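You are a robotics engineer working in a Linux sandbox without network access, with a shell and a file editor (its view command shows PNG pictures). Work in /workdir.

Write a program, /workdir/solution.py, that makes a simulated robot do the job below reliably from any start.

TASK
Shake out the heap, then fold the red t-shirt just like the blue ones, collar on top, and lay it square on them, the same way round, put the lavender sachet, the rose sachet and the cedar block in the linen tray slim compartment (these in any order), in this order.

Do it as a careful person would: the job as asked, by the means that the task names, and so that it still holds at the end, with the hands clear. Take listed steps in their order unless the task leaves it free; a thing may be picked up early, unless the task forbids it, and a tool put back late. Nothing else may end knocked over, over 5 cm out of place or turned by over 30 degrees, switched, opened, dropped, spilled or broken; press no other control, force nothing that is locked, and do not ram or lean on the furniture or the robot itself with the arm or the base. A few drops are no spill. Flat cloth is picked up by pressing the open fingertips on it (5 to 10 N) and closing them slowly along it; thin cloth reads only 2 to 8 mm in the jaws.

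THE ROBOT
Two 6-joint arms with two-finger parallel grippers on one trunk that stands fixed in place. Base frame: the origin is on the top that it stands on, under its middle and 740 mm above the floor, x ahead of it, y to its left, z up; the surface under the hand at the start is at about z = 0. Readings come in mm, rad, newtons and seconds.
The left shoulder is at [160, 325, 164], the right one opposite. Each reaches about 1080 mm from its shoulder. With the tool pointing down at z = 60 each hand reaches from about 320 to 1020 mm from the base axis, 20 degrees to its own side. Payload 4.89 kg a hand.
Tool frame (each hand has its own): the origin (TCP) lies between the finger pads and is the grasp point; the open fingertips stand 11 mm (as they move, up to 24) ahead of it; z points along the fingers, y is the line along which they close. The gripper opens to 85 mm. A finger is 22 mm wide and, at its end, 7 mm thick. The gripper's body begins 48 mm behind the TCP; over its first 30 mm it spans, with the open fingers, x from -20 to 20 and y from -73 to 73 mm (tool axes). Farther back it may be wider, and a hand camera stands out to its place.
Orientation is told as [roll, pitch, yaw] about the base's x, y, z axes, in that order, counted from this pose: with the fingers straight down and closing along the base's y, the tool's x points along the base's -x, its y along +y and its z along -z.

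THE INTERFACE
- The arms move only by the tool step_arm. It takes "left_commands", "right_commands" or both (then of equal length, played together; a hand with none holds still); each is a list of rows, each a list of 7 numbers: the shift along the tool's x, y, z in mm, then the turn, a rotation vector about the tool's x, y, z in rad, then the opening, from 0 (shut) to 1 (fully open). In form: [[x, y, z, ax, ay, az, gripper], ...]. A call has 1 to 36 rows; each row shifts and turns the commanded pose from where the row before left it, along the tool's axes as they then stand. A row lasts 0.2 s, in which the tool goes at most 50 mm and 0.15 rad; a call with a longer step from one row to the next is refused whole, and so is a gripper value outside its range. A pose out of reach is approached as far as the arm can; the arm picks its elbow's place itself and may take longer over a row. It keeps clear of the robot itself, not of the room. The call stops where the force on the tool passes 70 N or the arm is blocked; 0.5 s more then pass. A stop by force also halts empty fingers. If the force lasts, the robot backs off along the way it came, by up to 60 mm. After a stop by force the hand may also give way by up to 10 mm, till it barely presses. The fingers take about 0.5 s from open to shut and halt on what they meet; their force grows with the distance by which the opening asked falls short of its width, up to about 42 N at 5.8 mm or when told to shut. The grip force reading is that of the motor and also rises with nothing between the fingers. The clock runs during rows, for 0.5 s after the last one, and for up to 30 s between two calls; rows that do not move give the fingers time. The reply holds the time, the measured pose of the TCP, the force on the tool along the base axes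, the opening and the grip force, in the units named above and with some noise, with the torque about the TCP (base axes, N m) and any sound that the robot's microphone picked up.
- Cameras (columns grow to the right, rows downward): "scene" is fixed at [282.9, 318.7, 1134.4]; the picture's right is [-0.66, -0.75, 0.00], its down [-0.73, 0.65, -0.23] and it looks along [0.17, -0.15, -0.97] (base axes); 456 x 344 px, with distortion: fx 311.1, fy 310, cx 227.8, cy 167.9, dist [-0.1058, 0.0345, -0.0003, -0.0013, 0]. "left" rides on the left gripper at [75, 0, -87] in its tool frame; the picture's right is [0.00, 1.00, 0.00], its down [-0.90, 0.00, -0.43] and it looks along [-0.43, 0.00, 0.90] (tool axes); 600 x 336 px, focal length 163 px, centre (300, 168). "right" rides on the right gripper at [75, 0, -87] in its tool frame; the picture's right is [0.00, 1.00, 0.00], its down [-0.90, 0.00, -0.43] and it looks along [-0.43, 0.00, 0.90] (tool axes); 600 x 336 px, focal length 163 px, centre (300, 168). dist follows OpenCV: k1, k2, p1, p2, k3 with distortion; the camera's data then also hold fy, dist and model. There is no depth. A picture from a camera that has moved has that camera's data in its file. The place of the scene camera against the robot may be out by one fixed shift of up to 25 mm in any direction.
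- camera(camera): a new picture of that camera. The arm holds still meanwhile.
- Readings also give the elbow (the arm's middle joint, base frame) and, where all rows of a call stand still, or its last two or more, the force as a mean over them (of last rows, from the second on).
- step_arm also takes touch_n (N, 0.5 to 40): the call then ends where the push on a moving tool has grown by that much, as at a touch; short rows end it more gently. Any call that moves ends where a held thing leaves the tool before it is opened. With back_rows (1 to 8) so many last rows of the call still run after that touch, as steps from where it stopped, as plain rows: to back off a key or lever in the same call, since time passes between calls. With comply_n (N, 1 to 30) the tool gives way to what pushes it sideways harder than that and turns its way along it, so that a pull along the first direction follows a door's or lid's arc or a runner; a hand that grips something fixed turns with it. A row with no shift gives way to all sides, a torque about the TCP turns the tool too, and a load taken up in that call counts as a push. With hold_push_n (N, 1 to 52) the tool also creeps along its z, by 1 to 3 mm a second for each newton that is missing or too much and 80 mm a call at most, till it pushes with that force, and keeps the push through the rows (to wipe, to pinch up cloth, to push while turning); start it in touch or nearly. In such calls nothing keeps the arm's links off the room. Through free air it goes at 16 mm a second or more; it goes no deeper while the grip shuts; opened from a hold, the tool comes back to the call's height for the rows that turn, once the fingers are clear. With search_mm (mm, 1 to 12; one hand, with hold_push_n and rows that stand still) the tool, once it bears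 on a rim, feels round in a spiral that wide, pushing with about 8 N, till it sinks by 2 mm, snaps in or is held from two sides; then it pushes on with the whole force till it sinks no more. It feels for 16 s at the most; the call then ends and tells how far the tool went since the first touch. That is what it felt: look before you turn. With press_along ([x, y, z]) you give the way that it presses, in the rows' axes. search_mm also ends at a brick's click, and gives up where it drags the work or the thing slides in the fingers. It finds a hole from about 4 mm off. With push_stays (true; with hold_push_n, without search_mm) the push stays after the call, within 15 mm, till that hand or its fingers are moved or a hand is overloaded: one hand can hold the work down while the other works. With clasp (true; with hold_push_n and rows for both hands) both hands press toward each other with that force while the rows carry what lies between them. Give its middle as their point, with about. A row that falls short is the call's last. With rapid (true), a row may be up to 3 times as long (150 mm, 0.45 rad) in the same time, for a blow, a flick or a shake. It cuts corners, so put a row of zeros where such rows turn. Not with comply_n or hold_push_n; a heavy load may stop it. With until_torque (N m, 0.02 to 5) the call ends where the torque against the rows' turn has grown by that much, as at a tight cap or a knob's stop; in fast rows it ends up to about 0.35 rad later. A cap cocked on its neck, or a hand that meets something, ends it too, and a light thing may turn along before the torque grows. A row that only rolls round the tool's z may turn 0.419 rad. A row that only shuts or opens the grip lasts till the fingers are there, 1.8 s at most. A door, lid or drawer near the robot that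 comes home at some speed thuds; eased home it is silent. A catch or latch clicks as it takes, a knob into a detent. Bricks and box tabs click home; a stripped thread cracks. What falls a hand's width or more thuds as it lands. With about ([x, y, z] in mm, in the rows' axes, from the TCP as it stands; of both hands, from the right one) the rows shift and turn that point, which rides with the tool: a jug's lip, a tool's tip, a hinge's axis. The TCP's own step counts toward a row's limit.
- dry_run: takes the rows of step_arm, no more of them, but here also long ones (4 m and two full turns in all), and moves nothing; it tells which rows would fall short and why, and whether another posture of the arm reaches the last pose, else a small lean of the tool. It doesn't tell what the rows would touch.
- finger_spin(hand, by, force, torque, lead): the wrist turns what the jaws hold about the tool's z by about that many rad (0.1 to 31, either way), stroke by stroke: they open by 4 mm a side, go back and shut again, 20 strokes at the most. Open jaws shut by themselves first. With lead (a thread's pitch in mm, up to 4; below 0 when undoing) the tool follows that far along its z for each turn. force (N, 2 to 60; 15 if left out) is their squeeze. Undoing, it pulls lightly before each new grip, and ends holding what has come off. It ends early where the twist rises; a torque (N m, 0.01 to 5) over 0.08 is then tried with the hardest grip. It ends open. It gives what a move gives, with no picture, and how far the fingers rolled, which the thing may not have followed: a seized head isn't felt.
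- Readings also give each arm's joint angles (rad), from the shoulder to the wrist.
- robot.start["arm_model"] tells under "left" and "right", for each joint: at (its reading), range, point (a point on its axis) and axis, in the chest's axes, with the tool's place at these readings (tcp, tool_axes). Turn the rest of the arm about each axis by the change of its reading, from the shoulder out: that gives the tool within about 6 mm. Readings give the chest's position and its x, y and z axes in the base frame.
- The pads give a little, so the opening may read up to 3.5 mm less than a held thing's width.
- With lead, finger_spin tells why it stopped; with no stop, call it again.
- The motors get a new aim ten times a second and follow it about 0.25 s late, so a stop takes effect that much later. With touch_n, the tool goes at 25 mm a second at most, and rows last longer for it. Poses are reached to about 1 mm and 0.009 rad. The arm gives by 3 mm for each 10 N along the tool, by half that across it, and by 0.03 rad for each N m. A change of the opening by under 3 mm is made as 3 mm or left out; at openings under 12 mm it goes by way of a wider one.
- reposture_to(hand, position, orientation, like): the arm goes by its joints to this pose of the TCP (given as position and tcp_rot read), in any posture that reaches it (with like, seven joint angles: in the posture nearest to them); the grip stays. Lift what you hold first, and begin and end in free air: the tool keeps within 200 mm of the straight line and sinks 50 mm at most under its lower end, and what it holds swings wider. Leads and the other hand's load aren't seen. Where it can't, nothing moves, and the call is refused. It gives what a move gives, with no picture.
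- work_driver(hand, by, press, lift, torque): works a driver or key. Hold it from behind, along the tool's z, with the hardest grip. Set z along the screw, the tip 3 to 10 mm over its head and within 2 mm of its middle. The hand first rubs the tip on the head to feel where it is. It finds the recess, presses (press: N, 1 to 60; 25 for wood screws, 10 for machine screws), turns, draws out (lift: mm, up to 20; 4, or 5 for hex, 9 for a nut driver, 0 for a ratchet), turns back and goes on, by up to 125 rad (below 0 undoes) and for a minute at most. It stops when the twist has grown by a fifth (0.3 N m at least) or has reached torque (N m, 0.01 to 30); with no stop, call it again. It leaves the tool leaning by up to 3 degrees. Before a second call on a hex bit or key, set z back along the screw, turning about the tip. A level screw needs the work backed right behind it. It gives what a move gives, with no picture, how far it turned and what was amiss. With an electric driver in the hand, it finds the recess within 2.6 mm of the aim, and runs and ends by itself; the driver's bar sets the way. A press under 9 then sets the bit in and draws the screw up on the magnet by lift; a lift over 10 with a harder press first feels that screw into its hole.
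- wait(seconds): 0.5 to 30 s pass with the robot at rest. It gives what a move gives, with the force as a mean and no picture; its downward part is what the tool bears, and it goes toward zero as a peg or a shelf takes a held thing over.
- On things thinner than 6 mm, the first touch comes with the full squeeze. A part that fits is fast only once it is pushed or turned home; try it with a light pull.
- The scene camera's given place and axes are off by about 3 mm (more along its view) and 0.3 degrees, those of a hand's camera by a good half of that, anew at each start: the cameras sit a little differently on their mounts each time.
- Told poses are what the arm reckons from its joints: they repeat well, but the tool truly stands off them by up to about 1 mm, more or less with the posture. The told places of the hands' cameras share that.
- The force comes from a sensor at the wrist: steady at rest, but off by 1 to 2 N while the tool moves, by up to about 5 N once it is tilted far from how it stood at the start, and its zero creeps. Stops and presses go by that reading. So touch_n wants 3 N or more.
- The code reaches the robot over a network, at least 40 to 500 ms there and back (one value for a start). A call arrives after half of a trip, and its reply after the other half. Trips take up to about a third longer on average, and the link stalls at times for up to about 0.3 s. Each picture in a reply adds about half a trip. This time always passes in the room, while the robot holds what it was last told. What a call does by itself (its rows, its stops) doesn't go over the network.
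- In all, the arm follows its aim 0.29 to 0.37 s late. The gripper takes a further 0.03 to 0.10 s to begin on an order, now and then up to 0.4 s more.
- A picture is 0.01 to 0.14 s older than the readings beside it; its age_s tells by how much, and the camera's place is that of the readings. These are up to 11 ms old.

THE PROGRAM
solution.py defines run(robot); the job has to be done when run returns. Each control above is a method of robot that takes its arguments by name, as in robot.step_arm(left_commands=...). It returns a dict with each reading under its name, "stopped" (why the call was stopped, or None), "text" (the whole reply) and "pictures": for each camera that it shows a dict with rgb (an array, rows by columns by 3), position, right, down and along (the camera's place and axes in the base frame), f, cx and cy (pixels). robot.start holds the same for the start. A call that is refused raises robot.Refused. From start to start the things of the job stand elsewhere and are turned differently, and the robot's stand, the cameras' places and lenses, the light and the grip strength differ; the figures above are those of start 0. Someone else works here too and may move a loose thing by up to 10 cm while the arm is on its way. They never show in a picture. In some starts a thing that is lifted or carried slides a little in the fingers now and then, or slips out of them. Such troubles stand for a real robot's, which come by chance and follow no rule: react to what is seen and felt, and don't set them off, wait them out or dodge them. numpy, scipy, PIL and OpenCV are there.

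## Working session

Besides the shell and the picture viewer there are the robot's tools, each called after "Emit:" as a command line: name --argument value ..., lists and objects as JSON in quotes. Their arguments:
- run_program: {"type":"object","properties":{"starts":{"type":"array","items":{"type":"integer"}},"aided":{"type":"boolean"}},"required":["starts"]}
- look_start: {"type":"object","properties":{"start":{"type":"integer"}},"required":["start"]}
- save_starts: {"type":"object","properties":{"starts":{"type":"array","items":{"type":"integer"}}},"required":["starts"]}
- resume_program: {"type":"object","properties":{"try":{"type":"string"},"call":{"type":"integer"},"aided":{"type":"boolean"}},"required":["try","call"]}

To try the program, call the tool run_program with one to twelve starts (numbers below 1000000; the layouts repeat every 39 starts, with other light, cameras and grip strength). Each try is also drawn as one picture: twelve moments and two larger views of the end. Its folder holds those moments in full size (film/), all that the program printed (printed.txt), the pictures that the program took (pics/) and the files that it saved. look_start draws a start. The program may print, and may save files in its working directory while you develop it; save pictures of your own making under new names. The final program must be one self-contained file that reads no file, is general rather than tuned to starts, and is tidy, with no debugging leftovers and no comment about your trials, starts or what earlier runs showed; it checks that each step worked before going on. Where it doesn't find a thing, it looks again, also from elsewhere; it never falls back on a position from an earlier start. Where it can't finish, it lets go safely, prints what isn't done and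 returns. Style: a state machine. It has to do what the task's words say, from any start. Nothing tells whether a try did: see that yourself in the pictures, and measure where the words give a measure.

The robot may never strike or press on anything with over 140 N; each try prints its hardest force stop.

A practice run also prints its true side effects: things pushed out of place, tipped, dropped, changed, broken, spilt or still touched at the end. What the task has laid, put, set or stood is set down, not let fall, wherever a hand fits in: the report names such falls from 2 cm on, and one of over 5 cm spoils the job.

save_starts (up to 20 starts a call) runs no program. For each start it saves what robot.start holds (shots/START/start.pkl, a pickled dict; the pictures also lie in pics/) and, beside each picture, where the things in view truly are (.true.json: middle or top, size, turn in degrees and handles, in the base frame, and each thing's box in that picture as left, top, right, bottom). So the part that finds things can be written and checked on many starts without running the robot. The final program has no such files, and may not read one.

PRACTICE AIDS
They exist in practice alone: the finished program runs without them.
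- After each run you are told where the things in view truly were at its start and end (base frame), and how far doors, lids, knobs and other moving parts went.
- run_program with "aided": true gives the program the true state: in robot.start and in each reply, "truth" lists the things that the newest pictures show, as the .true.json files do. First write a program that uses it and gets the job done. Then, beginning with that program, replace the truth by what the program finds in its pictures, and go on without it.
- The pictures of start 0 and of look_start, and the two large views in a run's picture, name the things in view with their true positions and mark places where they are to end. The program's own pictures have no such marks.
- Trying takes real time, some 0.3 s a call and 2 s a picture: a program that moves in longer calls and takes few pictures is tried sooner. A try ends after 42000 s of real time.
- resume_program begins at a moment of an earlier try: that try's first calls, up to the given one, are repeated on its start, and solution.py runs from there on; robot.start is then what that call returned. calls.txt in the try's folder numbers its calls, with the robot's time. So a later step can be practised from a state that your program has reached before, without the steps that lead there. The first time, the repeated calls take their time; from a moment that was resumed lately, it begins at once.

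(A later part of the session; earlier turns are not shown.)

```bash
cd /workdir; cat dev/src/d_job.py
```

```text
# ---------------------------------------------------------------- the job

class Step(Enum):
    SURVEY = "find the red shirt and the pile"
    SHAKE_OUT = "shake out the heap"
    SPREAD = "spread the shirt face down"
    FOLD_RIGHT = "fold in the right side"
    FOLD_LEFT = "fold in the left side"
    FOLD_HEM = "fold up the hem"
    STACK = "lay the shirt on the pile"
    SQUARE_UP = "square the shirt with the pile"
    STOW = "put the sachets and the block in the slim compartment"
    DONE = "done"


class Setback(Exception):
    """Something did not work out; the job goes on at the step named, else at the same one."""

    def __init__(self, trouble, step=None):
        super().__init__(trouble)
        self.step = step


def require(condition, trouble, step=None):
    if not condition:
        raise Setback(trouble, step)


class Job:
    """One method for each step. Each checks what the step before left and names the next."""

    def __init__(self, robot):
        self.arms = Arms(robot)
        self.pile = None            # the outline of the blue shirts
        self.slot = None            # the frame of the slim compartment
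        self.lane = None            # the y of the clear strip of table where the shirt is folded
        self.shirt_place = None
        self.shirt_pictures = None  # kept until the shirt is touched
        self.things_left = list(SMALL_THINGS)
        self.times_relaid = 0
        self.flaws = []

    # Looking.

    def survey(self):
        pictures = []
        for x, y in ((480, 300), (360, 200), (600, 420), (560, 20), (400, -150)):
            self.arms.travel({LEFT: upright(LEFT, (x, y), 439, 0, OPEN),
                              RIGHT: upright(RIGHT, (x - 70, y - 400), 439, 0, OPEN)})
            pictures += [self.arms.picture(hand) for hand in HANDS]
            view = PlanView(pictures, Frame((600, 100)), (520, 800), PILE_HEIGHT - 10, pixel=3.0)
            self.pile, contour = find_pile(view) or self.pile, view.red_shirt()
            if self.pile and contour is not None:
                self.shirt_place, self.shirt_pictures = view.points(contour).mean(axis=0), None
                tray_side = self.pile.frame.world(np.array([-150, 215]), -TRAY_WIDTH / 2)
                self.lane = min(-140.0, tray_side[:, 1].min() - 280)
                return Step.SHAKE_OUT
        raise Setback("the red shirt or the pile is not in sight")

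    def look_at_shirt(self, thickness=6.0, height=340.0):
        """The red shirt as it lies now."""
        for rise in (0, 40, 80):
            if not self.shirt_pictures:
                x, y = np.clip(self.shirt_place[0], 340, 620), self.shirt_place[1]
                self.arms.travel({hand: upright(hand, (x, y + 110 * side), height + rise,
                                                -side * np.pi / 2, OPEN)
                                  for hand, side in SIDE.items()})
                self.shirt_pictures = [self.arms.picture(hand) for hand in HANDS]
            view = PlanView(self.shirt_pictures, Frame(self.shirt_place), (450, 450), thickness)
            contour = view.red_shirt()
            if contour is not None:
                self.shirt_place = view.points(contour).mean(axis=0)
                if view.is_whole(contour):
                    return Shirt(view.points(contour), view.print_area(contour))
            self.shirt_pictures = None
        raise Setback("the red shirt is not in sight", Step.SURVEY)

    def picture_of_pile(self, rise=0.0):
        frame = self.pile.frame
        place = frame.world(0, -40)
        self.arms.move({LEFT: upright(LEFT, place, 290 + rise, frame.angle - np.pi / 2, OPEN),
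                        RIGHT: upright(RIGHT, (500, min(-250, place[1] - 420)), 290, np.pi / 2, OPEN)})
        return self.arms.picture(LEFT)

    def look_at_pile(self):
        for rise in (0, 80):
            view = PlanView([self.picture_of_pile(rise)], self.pile.frame, (260, 240),
                            PILE_HEIGHT - 10, pixel=1.5)
            pile = find_pile(view)
            if pile:
                self.pile = pile
                return
        raise Setback("the pile is not in sight", Step.SURVEY)

    def lies_as_seen(self, hand, place, points, surface):
        """Whether the cloth under a hovering hand still has the outline that was seen."""
        view = PlanView([self.arms.picture(hand)], Frame(place), (40, 40), surface + 6)
        differs = view.seen & (view.red != view.inside(view.contour(points)))
        return differs.sum() < 0.3 * view.seen.sum()

    # Handling the cloth.

    def take(self, points, places, yaws, pinch, surface=0.0):
        """Pinch the shirt, seen with this outline, at a place for each hand."""
        poses = {hand: upright(hand, places[hand], surface, yaws[hand], pinch.opening)
                 for hand in places}
        for hand, place in places.items():
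            inward = SHOULDER_AXIS[hand][:2] - place
            lack = BODY_RADIUS - np.linalg.norm(inward)
            if lack > 0:
                lean = np.arcsin(min(0.55, lack / (TOOL_LENGTH + finger_reach(pinch.opening))))
                poses = {hand: leaning(places[hand], surface, nearest_turn(bearing(inward), yaw),
                                       pinch.opening, lean, bearing(inward))
                         for hand, yaw in yaws.items()}
        self.shirt_pictures = None
        require(self.arms.travel(raised(poses, HOVER)), "the hands did not get above the shirt")
        require(all(self.lies_as_seen(hand, place, points, surface)
                    for hand, place in places.items()), "the shirt has been moved")
        require(self.arms.pinch(poses, pinch.push), "the pinch did not catch the cloth")

    def carry(self, *waypoints, **options):
        arrived = self.arms.move(*waypoints, **options)
        require(self.arms.holds_cloth(), "the shirt slipped out of the fingers")
        require(arrived, "the hands were stopped on their way")

    def shake_and_lay(self, most_span, course):
        """Lift the shirt, draw it taut, shake it and lay it down along a course."""
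        tips = {hand: self.arms.tip(hand)[:2] for hand in HANDS}
        turn = np.pi / 2 - bearing(tips[LEFT] - tips[RIGHT])
        yaws = {hand: self.arms.yaw(hand) + turn for hand in HANDS}
        span = distance(*tips.values())

        def abreast(x, height, lean=0.0):
            return {hand: leaning((x, self.lane + side * span / 2), height, yaws[hand], 0, lean)
                    for hand, side in SIDE.items()}

        self.carry(raised({hand: self.arms.pose(hand) for hand in HANDS}, 130),
                   abreast(HANG_X, HANG_HEIGHT))
        if most_span > span:
            span = most_span
            self.arms.move(abreast(HANG_X, HANG_HEIGHT), touch_n=3)
            span = distance(self.arms.tip(LEFT), self.arms.tip(RIGHT)) - 15
        self.carry(*[abreast(HANG_X + swing, HANG_HEIGHT) for swing in (0, 60, -40, 60, -40)],
                   step=145, rapid=True)
        self.carry(*[abreast(*station) for station in course])
        self.arms.let_go(stroke=(STROKE * np.sign(course[-1][0] - course[0][0]), 0))
        self.shirt_place = np.array([570.0, self.lane])

    def turn_over(self, axis, rest):
        """Swing the pinched edge over a line, the u axis of a frame, and let go at a height."""
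        starts = {hand: axis.local(self.arms.tip(hand)[:2]) for hand in HANDS}
        yaws = {hand: self.arms.yaw(hand) for hand in HANDS}
        reach = max(abs(v) for _, v in starts.values())
        self.carry(*[{hand: upright(hand, axis.world(u, v * np.cos(angle)),
                                    6 + 0.8 * abs(v) * np.sin(angle) + (rest - 6) * angle / np.pi,
                                    yaws[hand], 0)
                      for hand, (u, v) in starts.items()}
                     for angle in np.linspace(0, np.pi, int(6 + reach / 22))[1:]])
        self.arms.let_go(stroke=-np.sign(starts[RIGHT][1]) * STROKE * axis.across)

    def fold_side(self, outline, side, line):
        """Fold one side, sleeve and all, over the line at this v."""
        stations = {LEFT: 38.0, RIGHT: outline.u.max() - 68}
        places = {hand: outline.frame.world(u, outline.sides(u)[(side + 1) // 2]
                                            - side * EDGE_PINCH.inset)
                  for hand, u in stations.items()}
        self.take(outline.points, places, dict.fromkeys(HANDS, outline.frame.angle), EDGE_PINCH)
        self.turn_over(outline.frame.moved(v=line), rest=14)

    def take_end(self, outline, end, spacing, pinch, surface):
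        """Pinch the near (0) or the far (1) end of an outline with the hands side by side."""
        frame = outline.frame
        inward = pinch.inset * (-1 if end else 1)
        offsets = {hand: side * spacing / 2 * np.sign(frame.along[0]) for hand, side in SIDE.items()}
        self.take(outline.points,
                  {hand: frame.world(outline.ends(v)[end] + inward, v) for hand, v in offsets.items()},
                  {hand: nearest_turn(frame.angle, 0) - side * np.pi / 2 for hand, side in SIDE.items()},
                  pinch, surface)

    def lay_on_pile(self, packet, surface):
        """Lift the packet, heading from collar to fold, by the fold and lay it on face up."""
        self.take_end(packet, 1, 130, PACKET_PINCH, surface + 12)
        hanging = packet.length - PACKET_PINCH.inset
        rise = PILE_HEIGHT + hanging + 32 - self.arms.tip(LEFT)[2]
        self.carry(self.arms.displaced(HANDS, np.append(-0.7 * hanging * packet.frame.along, rise), 0))
        frame = self.pile.frame.moved(packet.length / 2 - PACKET_PINCH.inset + LAY_OFFSET)
        course = ((-hanging, hanging + 32), (-hanging, hanging + 30), (-hanging, hanging + 2),
                  (-15, 33), (0, 13))
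        poses = [{hand: upright(hand, frame.world(u, side * 65), PILE_HEIGHT + height,
                                frame.angle - side * np.pi / 2, 0) for hand, side in SIDE.items()}
                 for u, height in course]
        self.carry(poses[0])
        self.carry(*poses[1:], step=30)
        self.arms.let_go(stroke=PILE_STROKE * frame.along)
        self.shirt_place = self.pile.frame.origin

    # The steps with the shirt.

    def shake_out(self):
        shirt = self.look_at_shirt(height=320)
        left, right = sorted(farthest_pair(shirt.points), key=lambda end: 0.3 * end[0] - end[1])
        axis = Frame(left, bearing(left - right))
        self.take(shirt.points, {LEFT: left - HEAP_PINCH.inset * axis.along,
                                 RIGHT: right + HEAP_PINCH.inset * axis.along},
                  {hand: axis.angle - np.pi / 2 - side * HEAP_TURN for hand, side in SIDE.items()},
                  HEAP_PINCH)
        self.shake_and_lay(560, LAY_AWAY)
        return Step.SPREAD

    def spread(self):
        hem = open_hem(self.look_at_shirt())
        require(hem, "the hem does not lie open", Step.SHAKE_OUT)
        right, left = hem.sides(20) + (HEM_CORNER, -HEM_CORNER)
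        self.take(hem.points, {hand: hem.frame.world(hem.ends(v)[0] + EDGE_PINCH.inset + 2, v)
                               for hand, v in ((LEFT, left), (RIGHT, right))},
                  {hand: hem.frame.angle - side * np.pi / 2 for hand, side in SIDE.items()},
                  EDGE_PINCH)
        self.shake_and_lay(left - right + HEM_STRETCH, LAY_TOWARD)
        return Step.FOLD_RIGHT

    def fold_right(self):
        outline = flat_shirt(self.look_at_shirt())
        require(outline, "the shirt does not lie flat", Step.SPREAD)
        self.fold_side(outline, -1, -FOLD_WIDTH / 2 - FOLD_ALLOWANCE)
        return Step.FOLD_LEFT

    def fold_left(self):
        outline = half_folded(self.look_at_shirt())
        require(outline, "the right side is not folded in", Step.FOLD_RIGHT)
        self.fold_side(outline, 1, FOLD_WIDTH + FOLD_ALLOWANCE - 2)
        return Step.FOLD_HEM

    def fold_hem(self):
        strip = folded_strip(self.look_at_shirt(thickness=8))
        require(strip, "the sides are not folded in", Step.FOLD_LEFT)
        self.take_end(strip, 0, 136, HEM_PINCH, 5.0)
        line = strip.collar()[0] - FOLD_LENGTH - FOLD_ALLOWANCE - 4
        self.turn_over(strip.frame.moved(line, turn=np.pi / 2), rest=28)
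        self.shirt_place = strip.frame.world(line + FOLD_LENGTH / 2, 0)
        return Step.STACK

    def stack(self):
        self.look_at_pile()
        packet = folded_packet(self.look_at_shirt(thickness=12, height=240), PACKET_ANGLE)
        require(packet, "the hem is not folded up", Step.FOLD_HEM)
        self.lay_on_pile(packet, 0.0)
        return Step.SQUARE_UP

    def square_up(self):
        view = PlanView([self.picture_of_pile(20)], self.pile.frame, (300, 260), PILE_HEIGHT + 12)
        contour = view.red_shirt()
        require(contour is not None, "the red shirt is not on the pile", Step.SURVEY)
        packet = folded_packet(Shirt(view.points(contour), 0), self.pile.frame.angle)
        if packet:
            edges = overhang(packet, self.pile)
            if -22 < edges.min() and edges.max() < 16:
                return Step.STOW
            if self.times_relaid < 2:
                self.times_relaid += 1
                self.lay_on_pile(packet, PILE_HEIGHT)
                return Step.SQUARE_UP
        self.flaws.append("the red shirt does not lie square on the pile")
        return Step.STOW

    # The sachets and the block.

    def look_at_slot(self):
        """Find the slim compartment. Gives the things that show in and near it."""
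        guess = self.slot or self.pile.frame.moved(171)
        for back, height in ((0, 240), (40, 300), (-40, 300)):
            self.arms.move({LEFT: upright(LEFT, guess.world(-back, 0), height, guess.angle, OPEN)})
            picture = self.arms.picture(LEFT)
            slot = find_slot(picture, guess)
            if slot:
                self.slot = slot
                return find_small_things(picture, slot.world(100, 0))
        raise Setback("the slim compartment is not in sight")

    def look_for_things(self):
        """Where the things are, by name, looked for from more places while one is missing."""
        things = self.look_at_slot()
        for u, v in ((130, 0), (130, 160), (130, -160), (230, 0), (-160, 0)):
            if len(things) == len(SMALL_THINGS):
                break
            place = self.slot.world(u, v)
            self.arms.move({LEFT: upright(LEFT, place, 230, self.slot.angle, OPEN)})
            things = {**find_small_things(self.arms.picture(LEFT), place), **things}
        return things

    def is_stowed(self, thing):
        u, v = self.slot.local(corners(thing))
        return np.abs(u).max() < SLOT_WIDTH / 2 + 7 and np.abs(v).max() < SLOT_LENGTH / 2 + 7

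    def berth(self, name, things):
        """The free place in the compartment that is nearest to the thing's own, as a frame."""
        taken = [self.slot.local(thing.frame.origin)[1]
                 for thing in things.values() if self.is_stowed(thing)]

        def merit(v):
            room = min([66.0] + [abs(v - other) for other in taken])
            return room - 0.01 * abs(v - SMALL_THINGS[name].berth)

        return self.slot.moved(v=max(range(-78, 79), key=merit))

    def plan_grip(self, name, things):
        """The frame (fingers closing along v) and the breadth of the grip with most room."""
        thing = things[name]
        tray = Thing(self.slot.moved(SLOT_WIDTH / 2 + WALL - TRAY_LENGTH / 2), TRAY_LENGTH, TRAY_WIDTH)
        obstacles = [tray] + [other for key, other in things.items() if key != name]
        grips = []
        for turn, breadth, preference in ((np.pi / 2, thing.length, 3), (0, thing.width, 0)):
            frame = Frame(thing.frame.origin, nearest_turn(thing.frame.angle + turn, self.slot.angle))
            fingers = np.array([frame.world(u, side * (breadth / 2 + GRIP_ROOM + v))
                                for u in (-11, 0, 11) for v in (0, 9) for side in (1, -1)])
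            room = min(clearance(fingers, obstacle) for obstacle in obstacles)
            grips.append((min(room, 5) + preference, frame, breadth))
        return max(grips, key=lambda grip: grip[0])[1:]

    def pick(self, name, things):
        """Grip a thing once it is seen to lie under the hand. Gives the grip's frame and breadth."""
        frame, breadth = self.plan_grip(name, things)
        require(self.arms.move({LEFT: upright(LEFT, frame.origin, 70, frame.angle, OPEN)}),
                f"the hand did not get above the {name}")
        seen = find_small_things(self.arms.picture(LEFT), frame.origin)
        require(name in seen and distance(seen[name].frame.origin, frame.origin) < 25,
                f"the {name} is not where it was")
        frame, breadth = self.plan_grip(name, {**things, **seen})
        pose = upright(LEFT, frame.origin, GRIP_HEIGHT, frame.angle, breadth)
        require(self.arms.move({LEFT: shifted(pose, [0, 0, 26], breadth + 2 * GRIP_ROOM)}),
                f"the {name} is out of reach")
        require(self.arms.move({LEFT: shifted(pose, 0, breadth + 2 * GRIP_ROOM)}, touch_n=6),
                "a finger came down on something")
        self.arms.move({LEFT: shifted(pose, 0, breadth - 12)})
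        require(self.holds_thing(breadth), f"the fingers missed the {name}")
        return frame, breadth

    def holds_thing(self, breadth):
        return abs(self.arms.width(LEFT) - breadth) < 7

    def lower_into(self, grip, frame, berth, breadth):
        """Carry the held thing to its berth and lower it. True once it stands on the floor there."""
        over = shifted(grip, [0, 0, CARRY_RISE])
        for u, v in ((0, 0), (6, 0), (-6, 0), (0, 6), (0, -6), (12, 0), (-12, 0)):
            goal = carried(grip, frame, berth.moved(u, v))
            arrived = self.arms.move({LEFT: over}, {LEFT: shifted(goal, [0, 0, CARRY_RISE])})
            require(self.holds_thing(breadth), "the thing slipped out of the fingers")
            require(arrived, "the hand was stopped on its way")
            over = self.arms.pose(LEFT)
            self.arms.move({LEFT: shifted(goal, [0, 0, TRAY_FLOOR - 4])}, touch_n=4)
            if self.arms.pose(LEFT).position[2] < goal.position[2] + TRAY_FLOOR + 8:
                return True
        self.arms.move({LEFT: over}, {LEFT: shifted(grip, [0, 0, CARRY_RISE])})
        return False

    def stow(self):
        things = self.look_for_things()
        self.things_left = [name for name in SMALL_THINGS
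                            if name not in things or not self.is_stowed(things[name])]
        if not self.things_left:
            return Step.DONE
        in_sight = [name for name in self.things_left if name in things]
        require(in_sight, f"the {self.things_left[0]} is not in sight")
        name = min(in_sight, key=lambda name: distance(things[name].frame.origin, self.slot.origin))
        frame, breadth = self.pick(name, things)
        require(self.lower_into(self.arms.pose(LEFT), frame, self.berth(name, things), breadth),
                f"the {name} does not go into the compartment")
        opened = shifted(self.arms.pose(LEFT), 0, self.arms.width(LEFT) + 8)
        self.arms.move({LEFT: opened})
        self.arms.move({LEFT: shifted(opened, [0, 0, 50])})
        return Step.STOW

    # Setbacks.

    def free_hands(self):
        """Lower whatever is held till it rests, let go of it and raise the hands."""
        shut = [hand for hand in HANDS if self.arms.opening[hand] < self.arms.width(hand) - 1]
        if shut:
            lowest = min(self.arms.tip(hand)[2] for hand in shut)
            poses = {hand: self.arms.pose(hand) for hand in shut}
            self.arms.move(raised(poses, min(0, 110 - lowest)))
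            self.arms.move(raised(poses, min(0, 6 - lowest)), touch_n=4)
        poses = {hand: shifted(self.arms.pose(hand), 0, min(OPEN, max(38, self.arms.width(hand) + 9)))
                 for hand in HANDS}
        self.arms.move(poses)
        self.arms.move({hand: shifted(pose, [0, 0, max(0, 130 - self.arms.tip(hand)[2])])
                        for hand, pose in poses.items()})


def corners(thing):
    return thing.frame.world(np.array([1, 1, -1, -1]) * thing.length / 2,
                             np.array([1, -1, 1, -1]) * thing.width / 2)


def clearance(points, thing):
    """The least distance of the points from a thing's sides, below zero inside it."""
    u, v = thing.frame.local(points)
    return float(np.maximum(np.abs(u) - thing.length / 2, np.abs(v) - thing.width / 2).min())


HEM_PINCH = EDGE_PINCH
PACKET_ANGLE = np.pi
LAY_OFFSET = 0.0
PILE_STROKE = 0.0
MOST_TRIES = {Step.SURVEY: 3, Step.STOW: 14}


def run(robot):
    job = Job(robot)
    step, tries = Step.SURVEY, Counter()
    while step is not Step.DONE and tries[step] < MOST_TRIES.get(step, 6):
        tries[step] += 1
        try:
            step = getattr(job, step.name.lower())()
        except Setback as setback:
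            print(f"Setback ({step.value}): {setback}.")
            job.free_hands()
            step = setback.step or step
    job.free_hands()
    steps = list(Step)
    for undone in steps[steps.index(step):-1]:
        print(f"Not done: {undone.value}.")
    for flaw in job.flaws:
        print(f"Not done: {flaw}.")
```

```bash
cd /workdir; cat dev/src/z_dev.py dev/src/x_r3.py; cat dev/m6.py; cat dev/stages.py
```

```text
# ================================================================ development only
import os, time, pickle
T0 = time.time(); LOG = open('log.txt', 'w'); SID = int(os.getcwd().split('start')[-1].split('_')[0])
def log(*a): print(*a, file=LOG, flush=True)
def fm(v): return str(np.round(v).astype(int).tolist()).replace(' ', '')
class Out(BaseException): pass
GUARD = 8000
CUR = ['start', 0]
def truth_line(T):
    out = []
    for t in T or []:
        if t['name'] == 'red t-shirt' and not CUR[0].startswith('stow'): out.append(f"oc{fm(t['own_corners'])} n{fm(t['neck'])} {t['lies_open']} z{t['top_z']}")
        if t['name'] in SMALL_THINGS and CUR[0].startswith('stow'): out.append(f"{t['name'][:3]}{fm(t['centre'])}y{t['yaw']:.0f}t{t['tilt']}")
    return ' '.join(out)
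_play = Arms.play
def play(self, rows, **o):
    if time.time() - T0 > GUARD: raise Out
    ok = _play(self, rows, **o); r = self.reading
    extra = [l for l in r.get('text', '').split('\n') if not l.startswith(('time', 'left_', 'right_', 'chest', 'left joints', 'right joints'))]
    log(f"  t{r['time']:.1f} R{time.time()-T0:.0f} n{len(next(iter(rows.values())))}", ','.join(o), *[f"{h[0]}{fm(self.tip(h))} F{fm(r[h+'_force'])} w{self.width(h)} g{r[h+'_grasp_force']}" for h in rows], '' if ok else 'NOTOK', ' '.join(extra)[:130])
    s = truth_line(r.get('truth'))
    if s: log('      ', s)
    return ok
Arms.play = play
def picture(self, hand):
    r = self.robot.camera(camera=hand); CUR[1] += 1
    pickle.dump({'pic': r['pictures'][hand], 'truth': r.get('truth')}, open(f'p{CUR[1]:02d}_{CUR[0]}_{hand}.pkl', 'wb'))
    log(f'   pic {CUR[1]} {hand}', truth_line(r.get('truth')) if CUR[0].startswith('stow') else '')
    return r['pictures'][hand]
Arms.picture = picture
def traced(name):
    f = getattr(Job, name)
    def g(self):
        CUR[0] = name; log('==', name)
        try: return f(self)
        except Setback as e: log('!! setback', e); raise
    setattr(Job, name, g)
_look = Job.look_at_shirt
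def look_at_shirt(self, *a, **k):
    fresh = not self.shirt_pictures; s = _look(self, *a, **k)
    if fresh:
        v = PlanView(self.shirt_pictures, Frame((s.points.min(0) + s.points.max(0)) / 2), (260, 260), 6, 1.25)
        cv2.imwrite(f'v{CUR[1]:02d}_{CUR[0]}.png', v.rgb.clip(0, 255).astype('u1').transpose(1, 0, 2)[::-1, ::-1, ::-1])
    return s
Job.look_at_shirt = look_at_shirt
_pop = Job.picture_of_pile
def picture_of_pile(self, *a):
    p = _pop(self, *a)
    if CUR[0] == 'square_up':
        v = PlanView([p], self.pile.frame, (208, 208), 58, 1.0); im = v.rgb.clip(0, 255).astype('u1').transpose(1, 0, 2)[::-1, ::-1, ::-1].copy()
        cv2.rectangle(im, (208 - 95, 208 - 115), (208 + 95, 208 + 115), (0, 255, 0), 1); cv2.imwrite(f'v{CUR[1]:02d}_{CUR[0]}.png', im)
    return p
Job.picture_of_pile = picture_of_pile
_las = Job.lies_as_seen
def lies_as_seen(self, hand, place, points, surface):
    p = self.arms.picture(hand); view = PlanView([p], Frame(place), (40, 40), surface + 6)
    d = (view.seen & (view.red != view.inside(view.contour(points)))).sum() / max(1, view.seen.sum()); log(f'   differs {d:.2f} seen {view.seen.mean():.2f}')
    return d < 0.45
Job.lies_as_seen = lies_as_seen
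_oh = overhang
def overhang(o, p):
    e = _oh(o, p); log('   overhang', fm(e), 'size', round(o.length), round(o.width()), 'pile', round(p.length), round(p.width()), 'turn %.1f' % np.degrees(o.frame.angle - p.frame.angle)); return e
_run = run
def run(robot):
    for s in list(Step)[:-1]: traced(s.name.lower())
    try: _run(robot)
    except Out: log('guard')
    log('end')
VAR = {
 0: dict(heap='A', half='hem', st=30, hs=40, hc=24),
 1: dict(heap='A', half='hem', st=0, hs=0, hc=24),
 2: dict(heap='B', half='hem', st=30, hs=0, hc=30),
 3: dict(heap='C', half='hem', st=0, hs=40, hc=30),
 4: dict(heap='A', half='collar', st=30, hs=40, hc=24),
 5: dict(heap='B', half='collar', st=0, hs=40, hc=18),
 6: dict(heap='C', half='hem', st=30, hs=40, hc=18),
 7: dict(heap='A', half='hem', st=0, hs=40, hc=30),
 8: dict(heap='B', half='hem', st=45, hs=40, hc=24),
 9: dict(heap='D', half='collar', st=30, hs=0, hc=24),
 10: dict(heap='D', half='hem', st=0, hs=40, hc=24),
 11: dict(heap='A', half='hem', st=45, hs=0, hc=18),
}[SID % 39]
log(VAR)
HEAP_PINCH, HEAP_TURN = {'A': (Pinch(34, 33, 7), 0), 'B': (Pinch(34, 27, 7), 0), 'C': (Pinch(44, 15, 7), np.pi / 2), 'D': (Pinch(30, 9, 7), 0)}[VAR['heap']]
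STROKE, HEM_STRETCH, HEM_CORNER = VAR['st'], VAR['hs'], VAR['hc']
if SID % 39 in (0, 6, 8): PILE_STROKE = 25.0
MOST_TRIES = {Step.SHAKE_OUT: 2, Step.SPREAD: 2, Step.STOW: 6, Step.FOLD_RIGHT: 3, Step.FOLD_LEFT: 2, Step.FOLD_HEM: 2, Step.STACK: 2, Step.SQUARE_UP: 2}
def desc(o, us): return 'ang %.1f' % np.degrees(o.frame.angle) + ' o' + fm(o.frame.origin) + ' tips' + fm([o.tip(1), o.tip(-1)]) + ' sides' + fm([o.sides(u) for u in us])
def lenient(name, alt, us, first_strict=False):
    f = globals()[name]; n = [0]
    def g(*a):
        o = f(*a); n[0] += 1; p = o or alt(*a); log('  ', name, o is not None, desc(p, us), 'len %.0f' % p.length)
        return o if first_strict and n[0] == 1 else p
    globals()[name] = g
def _flat(shirt):
    body = near_edge(shirt).aligned(np.arange(50, 221, 10)); waist, collar = body.frame.world(70, 0), body.frame.world(*body.collar())
    return from_hem(Outline(shirt.points, Frame(waist, bearing(collar - waist))))
US = (15, 40, 120, 220, 290, 350, 380)
lenient('flat_shirt', _flat, US, True)
lenient('half_folded', lambda s: from_hem(near_edge(s).aligned(np.arange(50, 341, 10), 0)), US)
lenient('folded_strip', lambda s: from_hem(near_edge(s).aligned(np.arange(30, 351, 10))), US)
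lenient('folded_packet', lambda s, a: Outline(s.points, Frame(s.points.mean(axis=0), a)).squared(), (-95, -60, 0, 60, 95))
if VAR['half'] == 'collar':
    PACKET_ANGLE = 0.0
    def fold_hem(self):
        strip = folded_strip(self.look_at_shirt(thickness=8))
        self.take_end(strip, 1, 140, HEM_PINCH, 5.0)
        line = strip.collar()[0] - FOLD_LENGTH + 16
        self.turn_over(strip.frame.moved(line, turn=np.pi / 2), rest=22)
        self.shirt_place = strip.frame.world(line - FOLD_LENGTH / 2, 0)
        return Step.STACK
    Job.fold_hem = fold_hem
_init = Job.__init__
def init(self, robot): _init(self, robot); self.times_relaid = 1
Job.__init__ = init
GUARD = 7500
import sys;sys.path.insert(0,'/workdir/dev');from mock import *
half=np.array([(0,160),(260,160),(250,200),(330,205),(375,150),(398,90),(418,50),(403,0)],float);flat=np.vstack([half,half[::-1]*[1,-1]])
rect=lambda a,b,c,d:np.array([(a,c),(b,c),(b,d),(a,d)],float)
RED=(170,70,70)
for st in map(int,sys.argv[1:]):
    G=load(st);F=G['Frame'];CUR=G['CUR']
    def scene(m):
        T=m.T;t=T[0];k=CUR[0];pile=[q for q in T if q['name']=='folded blue t-shirt' and q['centre'][2]>30]
        P=F(pile[0]['centre'],np.radians(pile[0]['yaw']-90)) if pile else F((424,268),-.1)
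        out=[(P.world(*np.array([(-110,-91),(-110,-45),(-99,-20),(-99,20),(-110,45),(-110,91),(110,91),(110,-91)]).T),38,(60,90,150))]
        yc=min(-140,P.world(np.array([-150,215]),-130)[:,1].min()-280);o=np.array([345,yc])
        oc=np.array(t['own_corners'])[2:,:2];Hh=F(oc.mean(0),G['bearing'](oc[1]-oc[0]))
        if k in('survey','shake_out'): p=Hh.world(*np.array([(-122,0),(-80,-70),(50,-85),(122,0),(90,50),(-70,60)]).T)
        elif k=='spread': p=rect(175,430,-156,156)+o
        elif k=='fold_right': p=flat+o
        elif k=='fold_left': p=np.vstack([half,[(418,-50),(398,-91),(0,-91)]])+o
        elif k=='fold_hem': p=np.array([(0,91),(398,91),(418,50),(403,0),(418,-50),(398,-91),(0,-91)])+o
        elif k=='stack': p=(rect(185,407,-91,91) if G['PACKET_ANGLE'] else rect(-20,202,-91,91))+o
        else: return out+[(P.world(*rect(-111,111,-91,91).T),60,RED)],T
        return out+[(p,5,RED)],T
    m=Mock(st,scene);G['Job'].stow=lambda s:G['Step'].DONE;G['run'](m)
    Po=G['Pose'];sp=lambda q:G['reach_to_spare'](q[0],Po(q[1],q[2],0))
    w=min(m.trace,key=sp);lo=min(m.trace,key=lambda q:q[1][2]);txt=open('log.txt').read()
    print(st,round(m.t),round(sp(w)),w[0],w[1].round(),round(w[3]),'lowest',lo[1].round(),[l for l in txt.split('\n') if '!!' in l or 'False' in l])
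import sys,cv2,numpy as np,os,glob
# usage: stages.py run 'starts' tile_px [max columns] [skip names]
run=sys.argv[1]; sts=sys.argv[2].split(','); px=int(sys.argv[3]); nc=int(sys.argv[4]) if len(sys.argv)>4 else 8
only=sys.argv[5].split(',') if len(sys.argv)>5 else None
rows=[]
for s in sts:
    fs=sorted(glob.glob(f'/workdir/runs/{run}_start{s}/v*.png'),key=lambda f:int(os.path.basename(f)[1:].split('_')[0]))
    if only: fs=[f for f in fs if any(o in os.path.basename(f) for o in only)]
    else: fs=fs[1:]
    row=[]
    for f in fs[:nc]:
        t=cv2.resize(cv2.imread(f),(px,px),interpolation=cv2.INTER_AREA); cv2.putText(t,f'{s} {os.path.basename(f)[1:-4]}',(3,12),0,.42,(255,255,255),1); row.append(t)
    if only: rows+=row
    else: rows+=row+[np.zeros((px,px,3),'u1')]*(nc-len(row))
n=1920//px if only else nc
rows+=[np.zeros((px,px,3),'u1')]*(-len(rows)%n)
cv2.imwrite('/workdir/dev/v.png',np.vstack([np.hstack(rows[i:i+n]) for i in range(0,len(rows),n)]))
```

```bash
cd /workdir; ls runs | tail -30; ls runs/011_start79; python3 dev/stages.py 011 78,79,81,84,86,89 300 6
```

```text
009_start3
009_start30
009_start33
009_start37
009_start6
009_start8
010_start40
010_start42
010_start43
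010_start44
010_start46
010_start49
010_start51
010_start55
010_start57
010_start60
010_start63
010_start76
011_start78
011_start79
011_start80
011_start81
011_start82
011_start83
011_start84
011_start85
011_start86
011_start87
011_start88
011_start89
calls.txt
film
film.png
log.txt
p01_survey_left.pkl
p02_survey_right.pkl
p03_shake_out_left.pkl
p04_shake_out_right.pkl
p05_shake_out_left.pkl
p06_shake_out_right.pkl
p07_spread_left.pkl
p08_spread_right.pkl
p09_spread_left.pkl
p10_spread_right.pkl
p11_fold_right_left.pkl
p12_fold_right_right.pkl
p13_fold_right_left.pkl
p14_fold_right_right.pkl
p15_fold_left_left.pkl
p16_fold_left_right.pkl
p17_fold_left_left.pkl
p18_fold_left_right.pkl
p19_fold_hem_left.pkl
p20_fold_hem_right.pkl
p21_fold_hem_left.pkl
p22_fold_hem_right.pkl
p23_stack_left.pkl
p24_stack_left.pkl
p25_stack_right.pkl
p26_stack_left.pkl
p27_stack_right.pkl
p28_square_up_left.pkl
p29_stow_left.pkl
p30_stow_left.pkl
p31_stow_left.pkl
p32_stow_left.pkl
p33_stow_left.pkl
p34_stow_left.pkl
p35_stow_left.pkl
p36_stow_left.pkl
p37_stow_left.pkl
p38_stow_left.pkl
p39_stow_left.pkl
p40_stow_left.pkl
p41_stow_left.pkl
pics
printed.txt
solution.py
v04_shake_out.png
v08_spread.png
v12_fold_right.png
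v16_fold_left.png
v20_fold_hem.png
v25_stack.png
v28_square_up.png
```

View /workdir/dev/v.png

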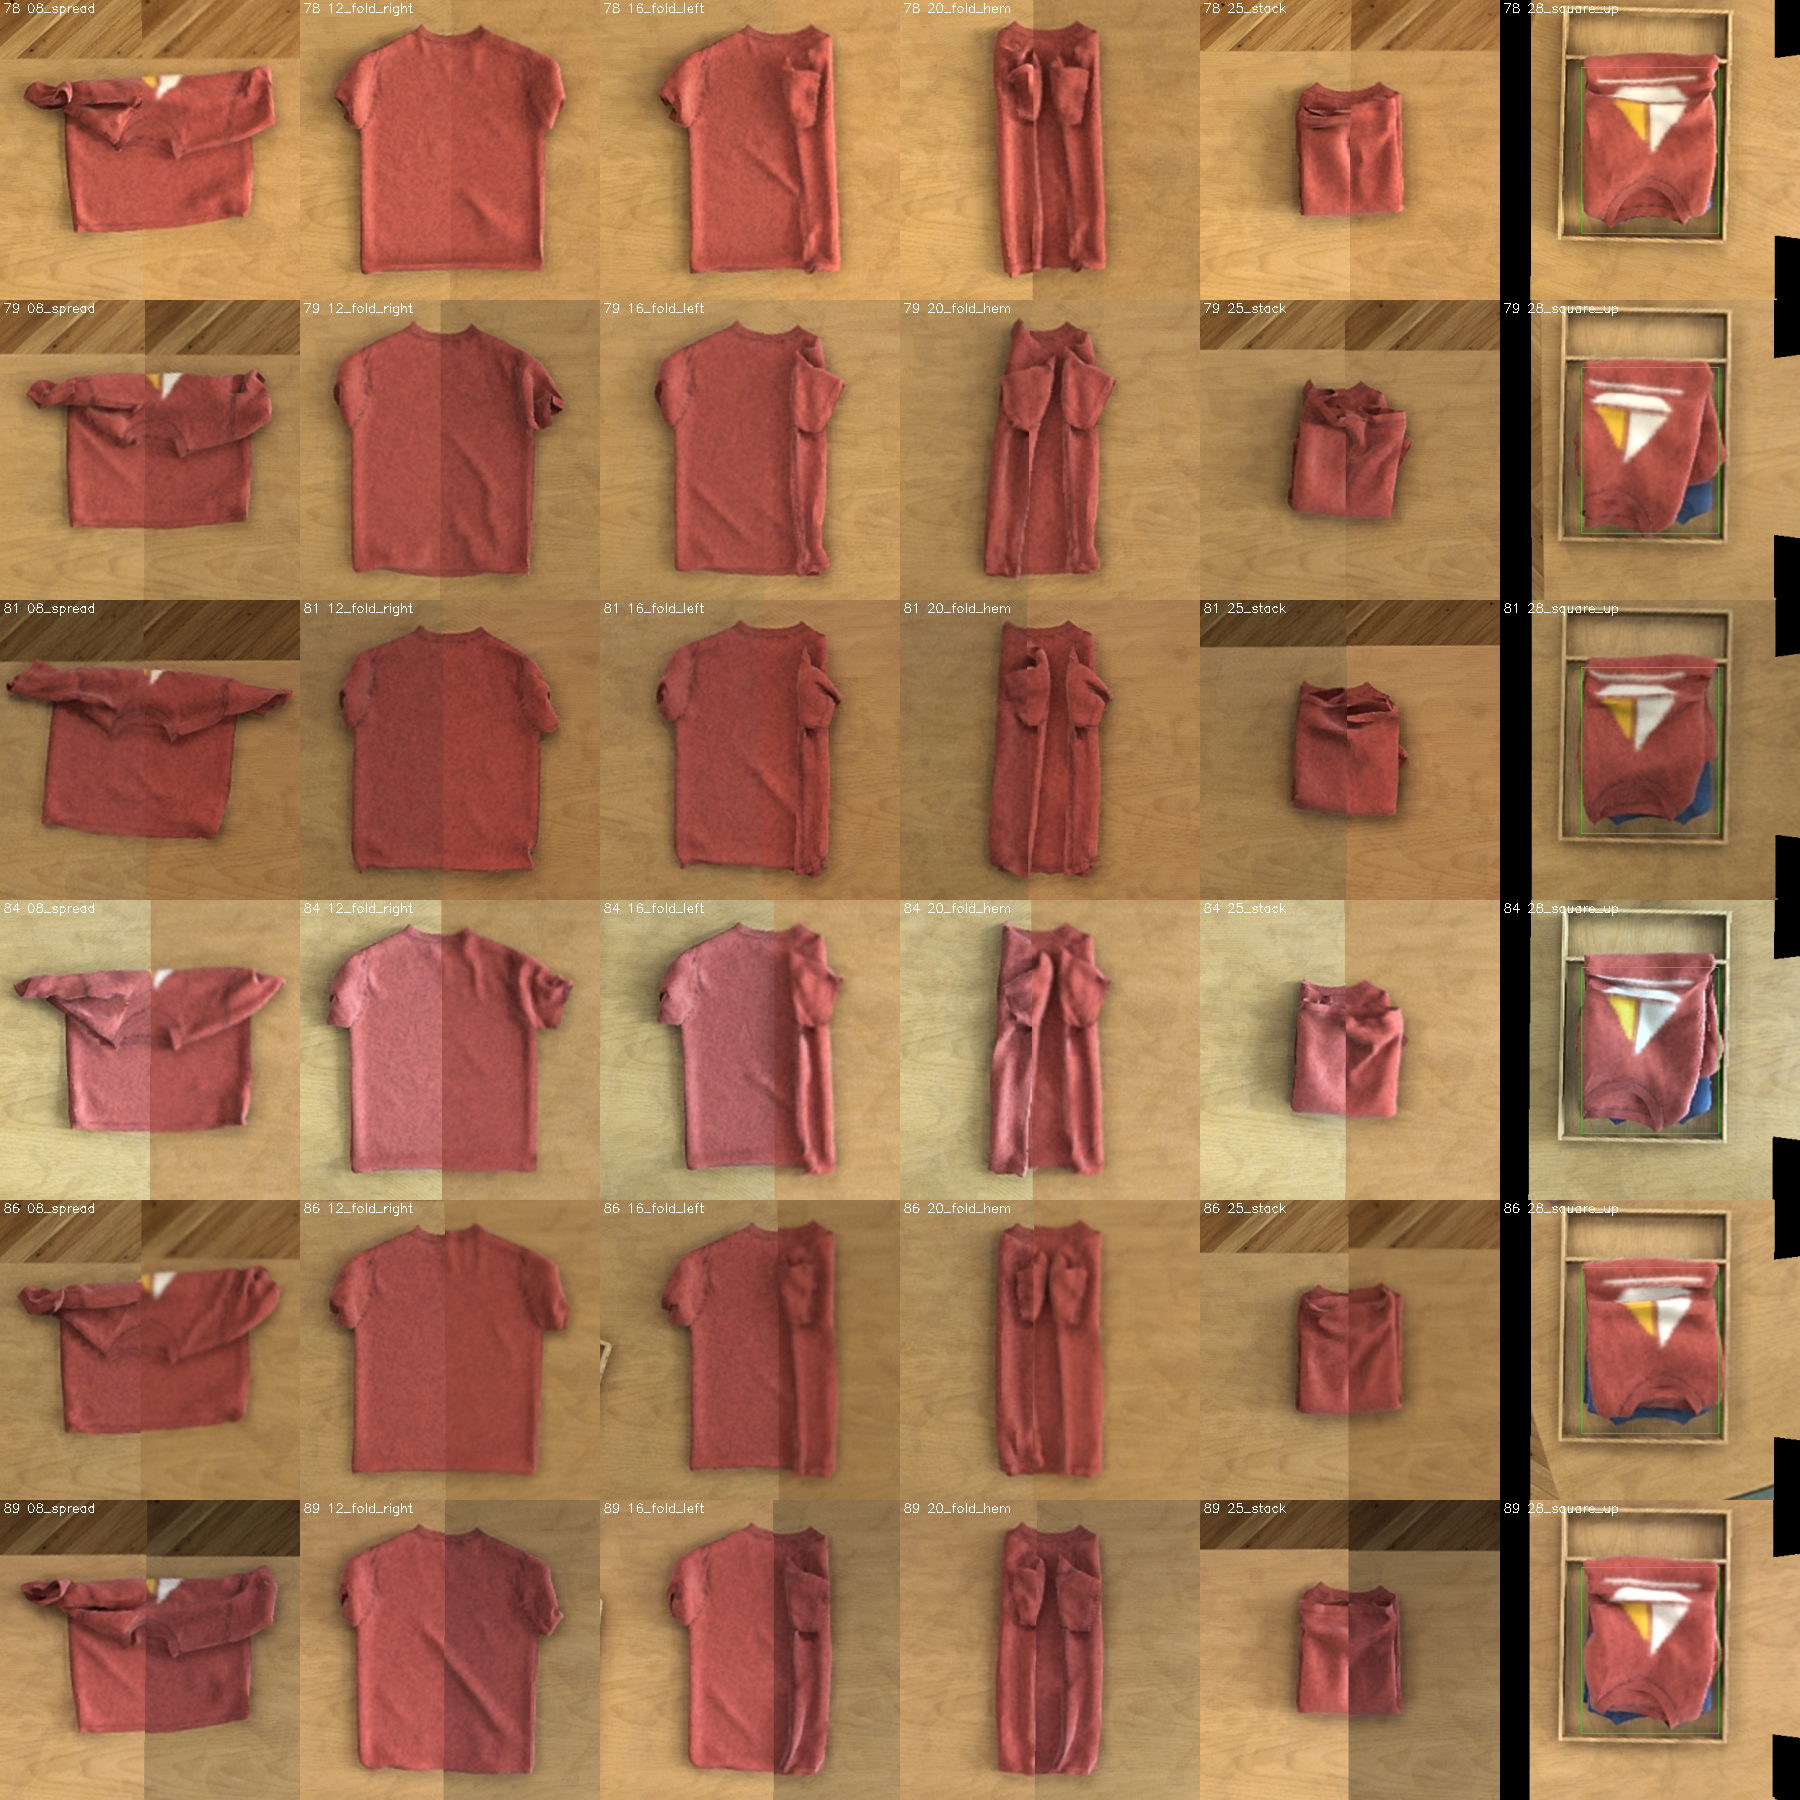

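```bash
cd /workdir; python3 dev/stages.py 011 79,84,86,88 480 8 fold_right,fold_left,fold_hem,square; for s in 79 84 86 88; do echo; echo "#### $s"; grep -E "flat_shirt|half_folded|folded_strip|folded_packet|overhang|heap" runs/011_start$s/log.txt; done
```

```text
#### 79
{'heap': 'A', 'half': 'hem', 'st': 0, 'hs': 0, 'hc': 24}
   flat_shirt True ang -0.3 o[334,-140] tips[[438,52],[432,-52]] sides[[-150,152],[-152,154],[-157,157],[-159,157],[-208,178],[-184,182],[-160,166]] len 440
   half_folded True ang -5.9 o[321,-233] tips[[436,75],[37,-19]] sides[[-9,246],[-19,249],[-3,257],[3,269],[1,309],[-11,302],[24,271]] len 442
   folded_strip True ang -5.2 o[330,-132] tips[[432,69],[434,-22]] sides[[-104,91],[-104,93],[-95,94],[-90,93],[-89,90],[-104,85],[-69,79]] len 445
   folded_packet True ang 173.2 o[641,-164] tips[[113,31],[115,-51]] sides[[-90,53],[-89,94],[-97,100],[-93,88],[-94,90]] len 231
   folded_packet True ang -6.5 o[493,316] tips[[116,33],[122,-55]] sides[[-51,78],[-60,83],[-110,99],[-92,98],[-82,97]] len 245
   overhang [9,13,13,13] size 245 199 pile 218 182 turn -5.9

#### 84
{'heap': 'C', 'half': 'hem', 'st': 30, 'hs': 40, 'hc': 18}
   flat_shirt True ang 1.8 o[340,-146] tips[[424,50],[419,-50]] sides[[-157,162],[-157,161],[-162,158],[-163,157],[-219,189],[-183,177],[-130,152]] len 428
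   half_folded True ang -1.6 o[338,-241] tips[[419,63],[0,0]] sides[[-8,248],[-6,249],[1,253],[5,260],[-3,299],[13,279],[18,240]] len 431
   folded_strip True ang -1.8 o[336,-138] tips[[416,76],[422,-27]] sides[[-101,93],[-98,94],[-94,94],[-85,91],[-93,90],[-79,85],[-74,82]] len 434
   folded_packet True ang 176.5 o[635,-151] tips[[116,35],[112,-52]] sides[[-90,64],[-90,90],[-93,96],[-93,90],[-93,90]] len 234
   folded_packet True ang 351.7 o[612,316] tips[[114,33],[125,-68]] sides[[-62,82],[-71,86],[-103,97],[-87,88],[-79,94]] len 250
   overhang [3,23,6,8] size 250 197 pile 218 185 turn -5.8
   folded_packet True ang 351.5 o[612,316] tips[[113,33],[125,-67]] sides[[-63,82],[-70,86],[-104,96],[-85,88],[-80,94]] len 250
   overhang [3,23,6,8] size 250 198 pile 218 185 turn -6.0

#### 86
{'heap': 'B', 'half': 'hem', 'st': 45, 'hs': 40, 'hc': 24}
   flat_shirt True ang -0.2 o[344,-200] tips[[422,51],[426,-51]] sides[[-158,162],[-158,160],[-162,158],[-165,159],[-209,201],[-191,181],[-155,151]] len 432
   half_folded True ang 1.4 o[345,-305] tips[[424,31],[0,0]] sides[[3,255],[2,253],[-2,251],[2,248],[0,296],[-1,275],[-2,246]] len 442
   folded_strip True ang 0.4 o[329,-201] tips[[430,44],[435,-56]] sides[[-89,85],[-90,86],[-92,92],[-89,91],[-89,89],[-90,86],[-92,86]] len 440
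   folded_packet True ang 179.8 o[644,-200] tips[[108,27],[110,-47]] sides[[-83,89],[-91,91],[-89,91],[-93,91],[-93,91]] len 220
   folded_packet True ang 346.8 o[405,263] tips[[110,52],[106,-25]] sides[[-84,87],[-90,91],[-93,92],[-86,87],[-96,88]] len 219
   overhang [-15,15,9,1] size 219 186 pile 219 182 turn 4.4

#### 88
{'heap': 'D', 'half': 'hem', 'st': 0, 'hs': 40, 'hc': 24}
   flat_shirt True ang -1.0 o[340,-188] tips[[421,52],[421,-52]] sides[[-149,157],[-153,158],[-157,157],[-155,159],[-190,194],[-173,179],[-135,143]] len 428
   half_folded True ang -1.9 o[329,-282] tips[[428,40],[0,0]] sides[[-1,245],[0,244],[0,249],[0,250],[2,290],[0,278],[3,253]] len 432
   folded_strip True ang -2.3 o[329,-181] tips[[426,60],[430,-47]] sides[[-92,86],[-91,89],[-92,94],[-90,90],[-89,87],[-87,87],[-86,86]] len 435
   folded_packet True ang 177.5 o[638,-192] tips[[109,45],[113,-39]] sides[[-81,83],[-88,88],[-89,89],[-91,92],[-85,93]] len 229
   folded_packet True ang 2.3 o[409,223] tips[[119,34],[117,-42]] sides[[-89,81],[-90,86],[-90,94],[-94,94],[-98,91]] len 237
   overhang [3,21,8,2] size 237 190 pile 214 183 turn 2.1
   folded_packet True ang -0.8 o[407,230] tips[[113,48],[112,-39]] sides[[-81,85],[-92,92],[-95,97],[-98,100],[-100,92]] len 227
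   overhang [-1,15,8,8] size 227 196 pile 214 183 turn -1.0
```

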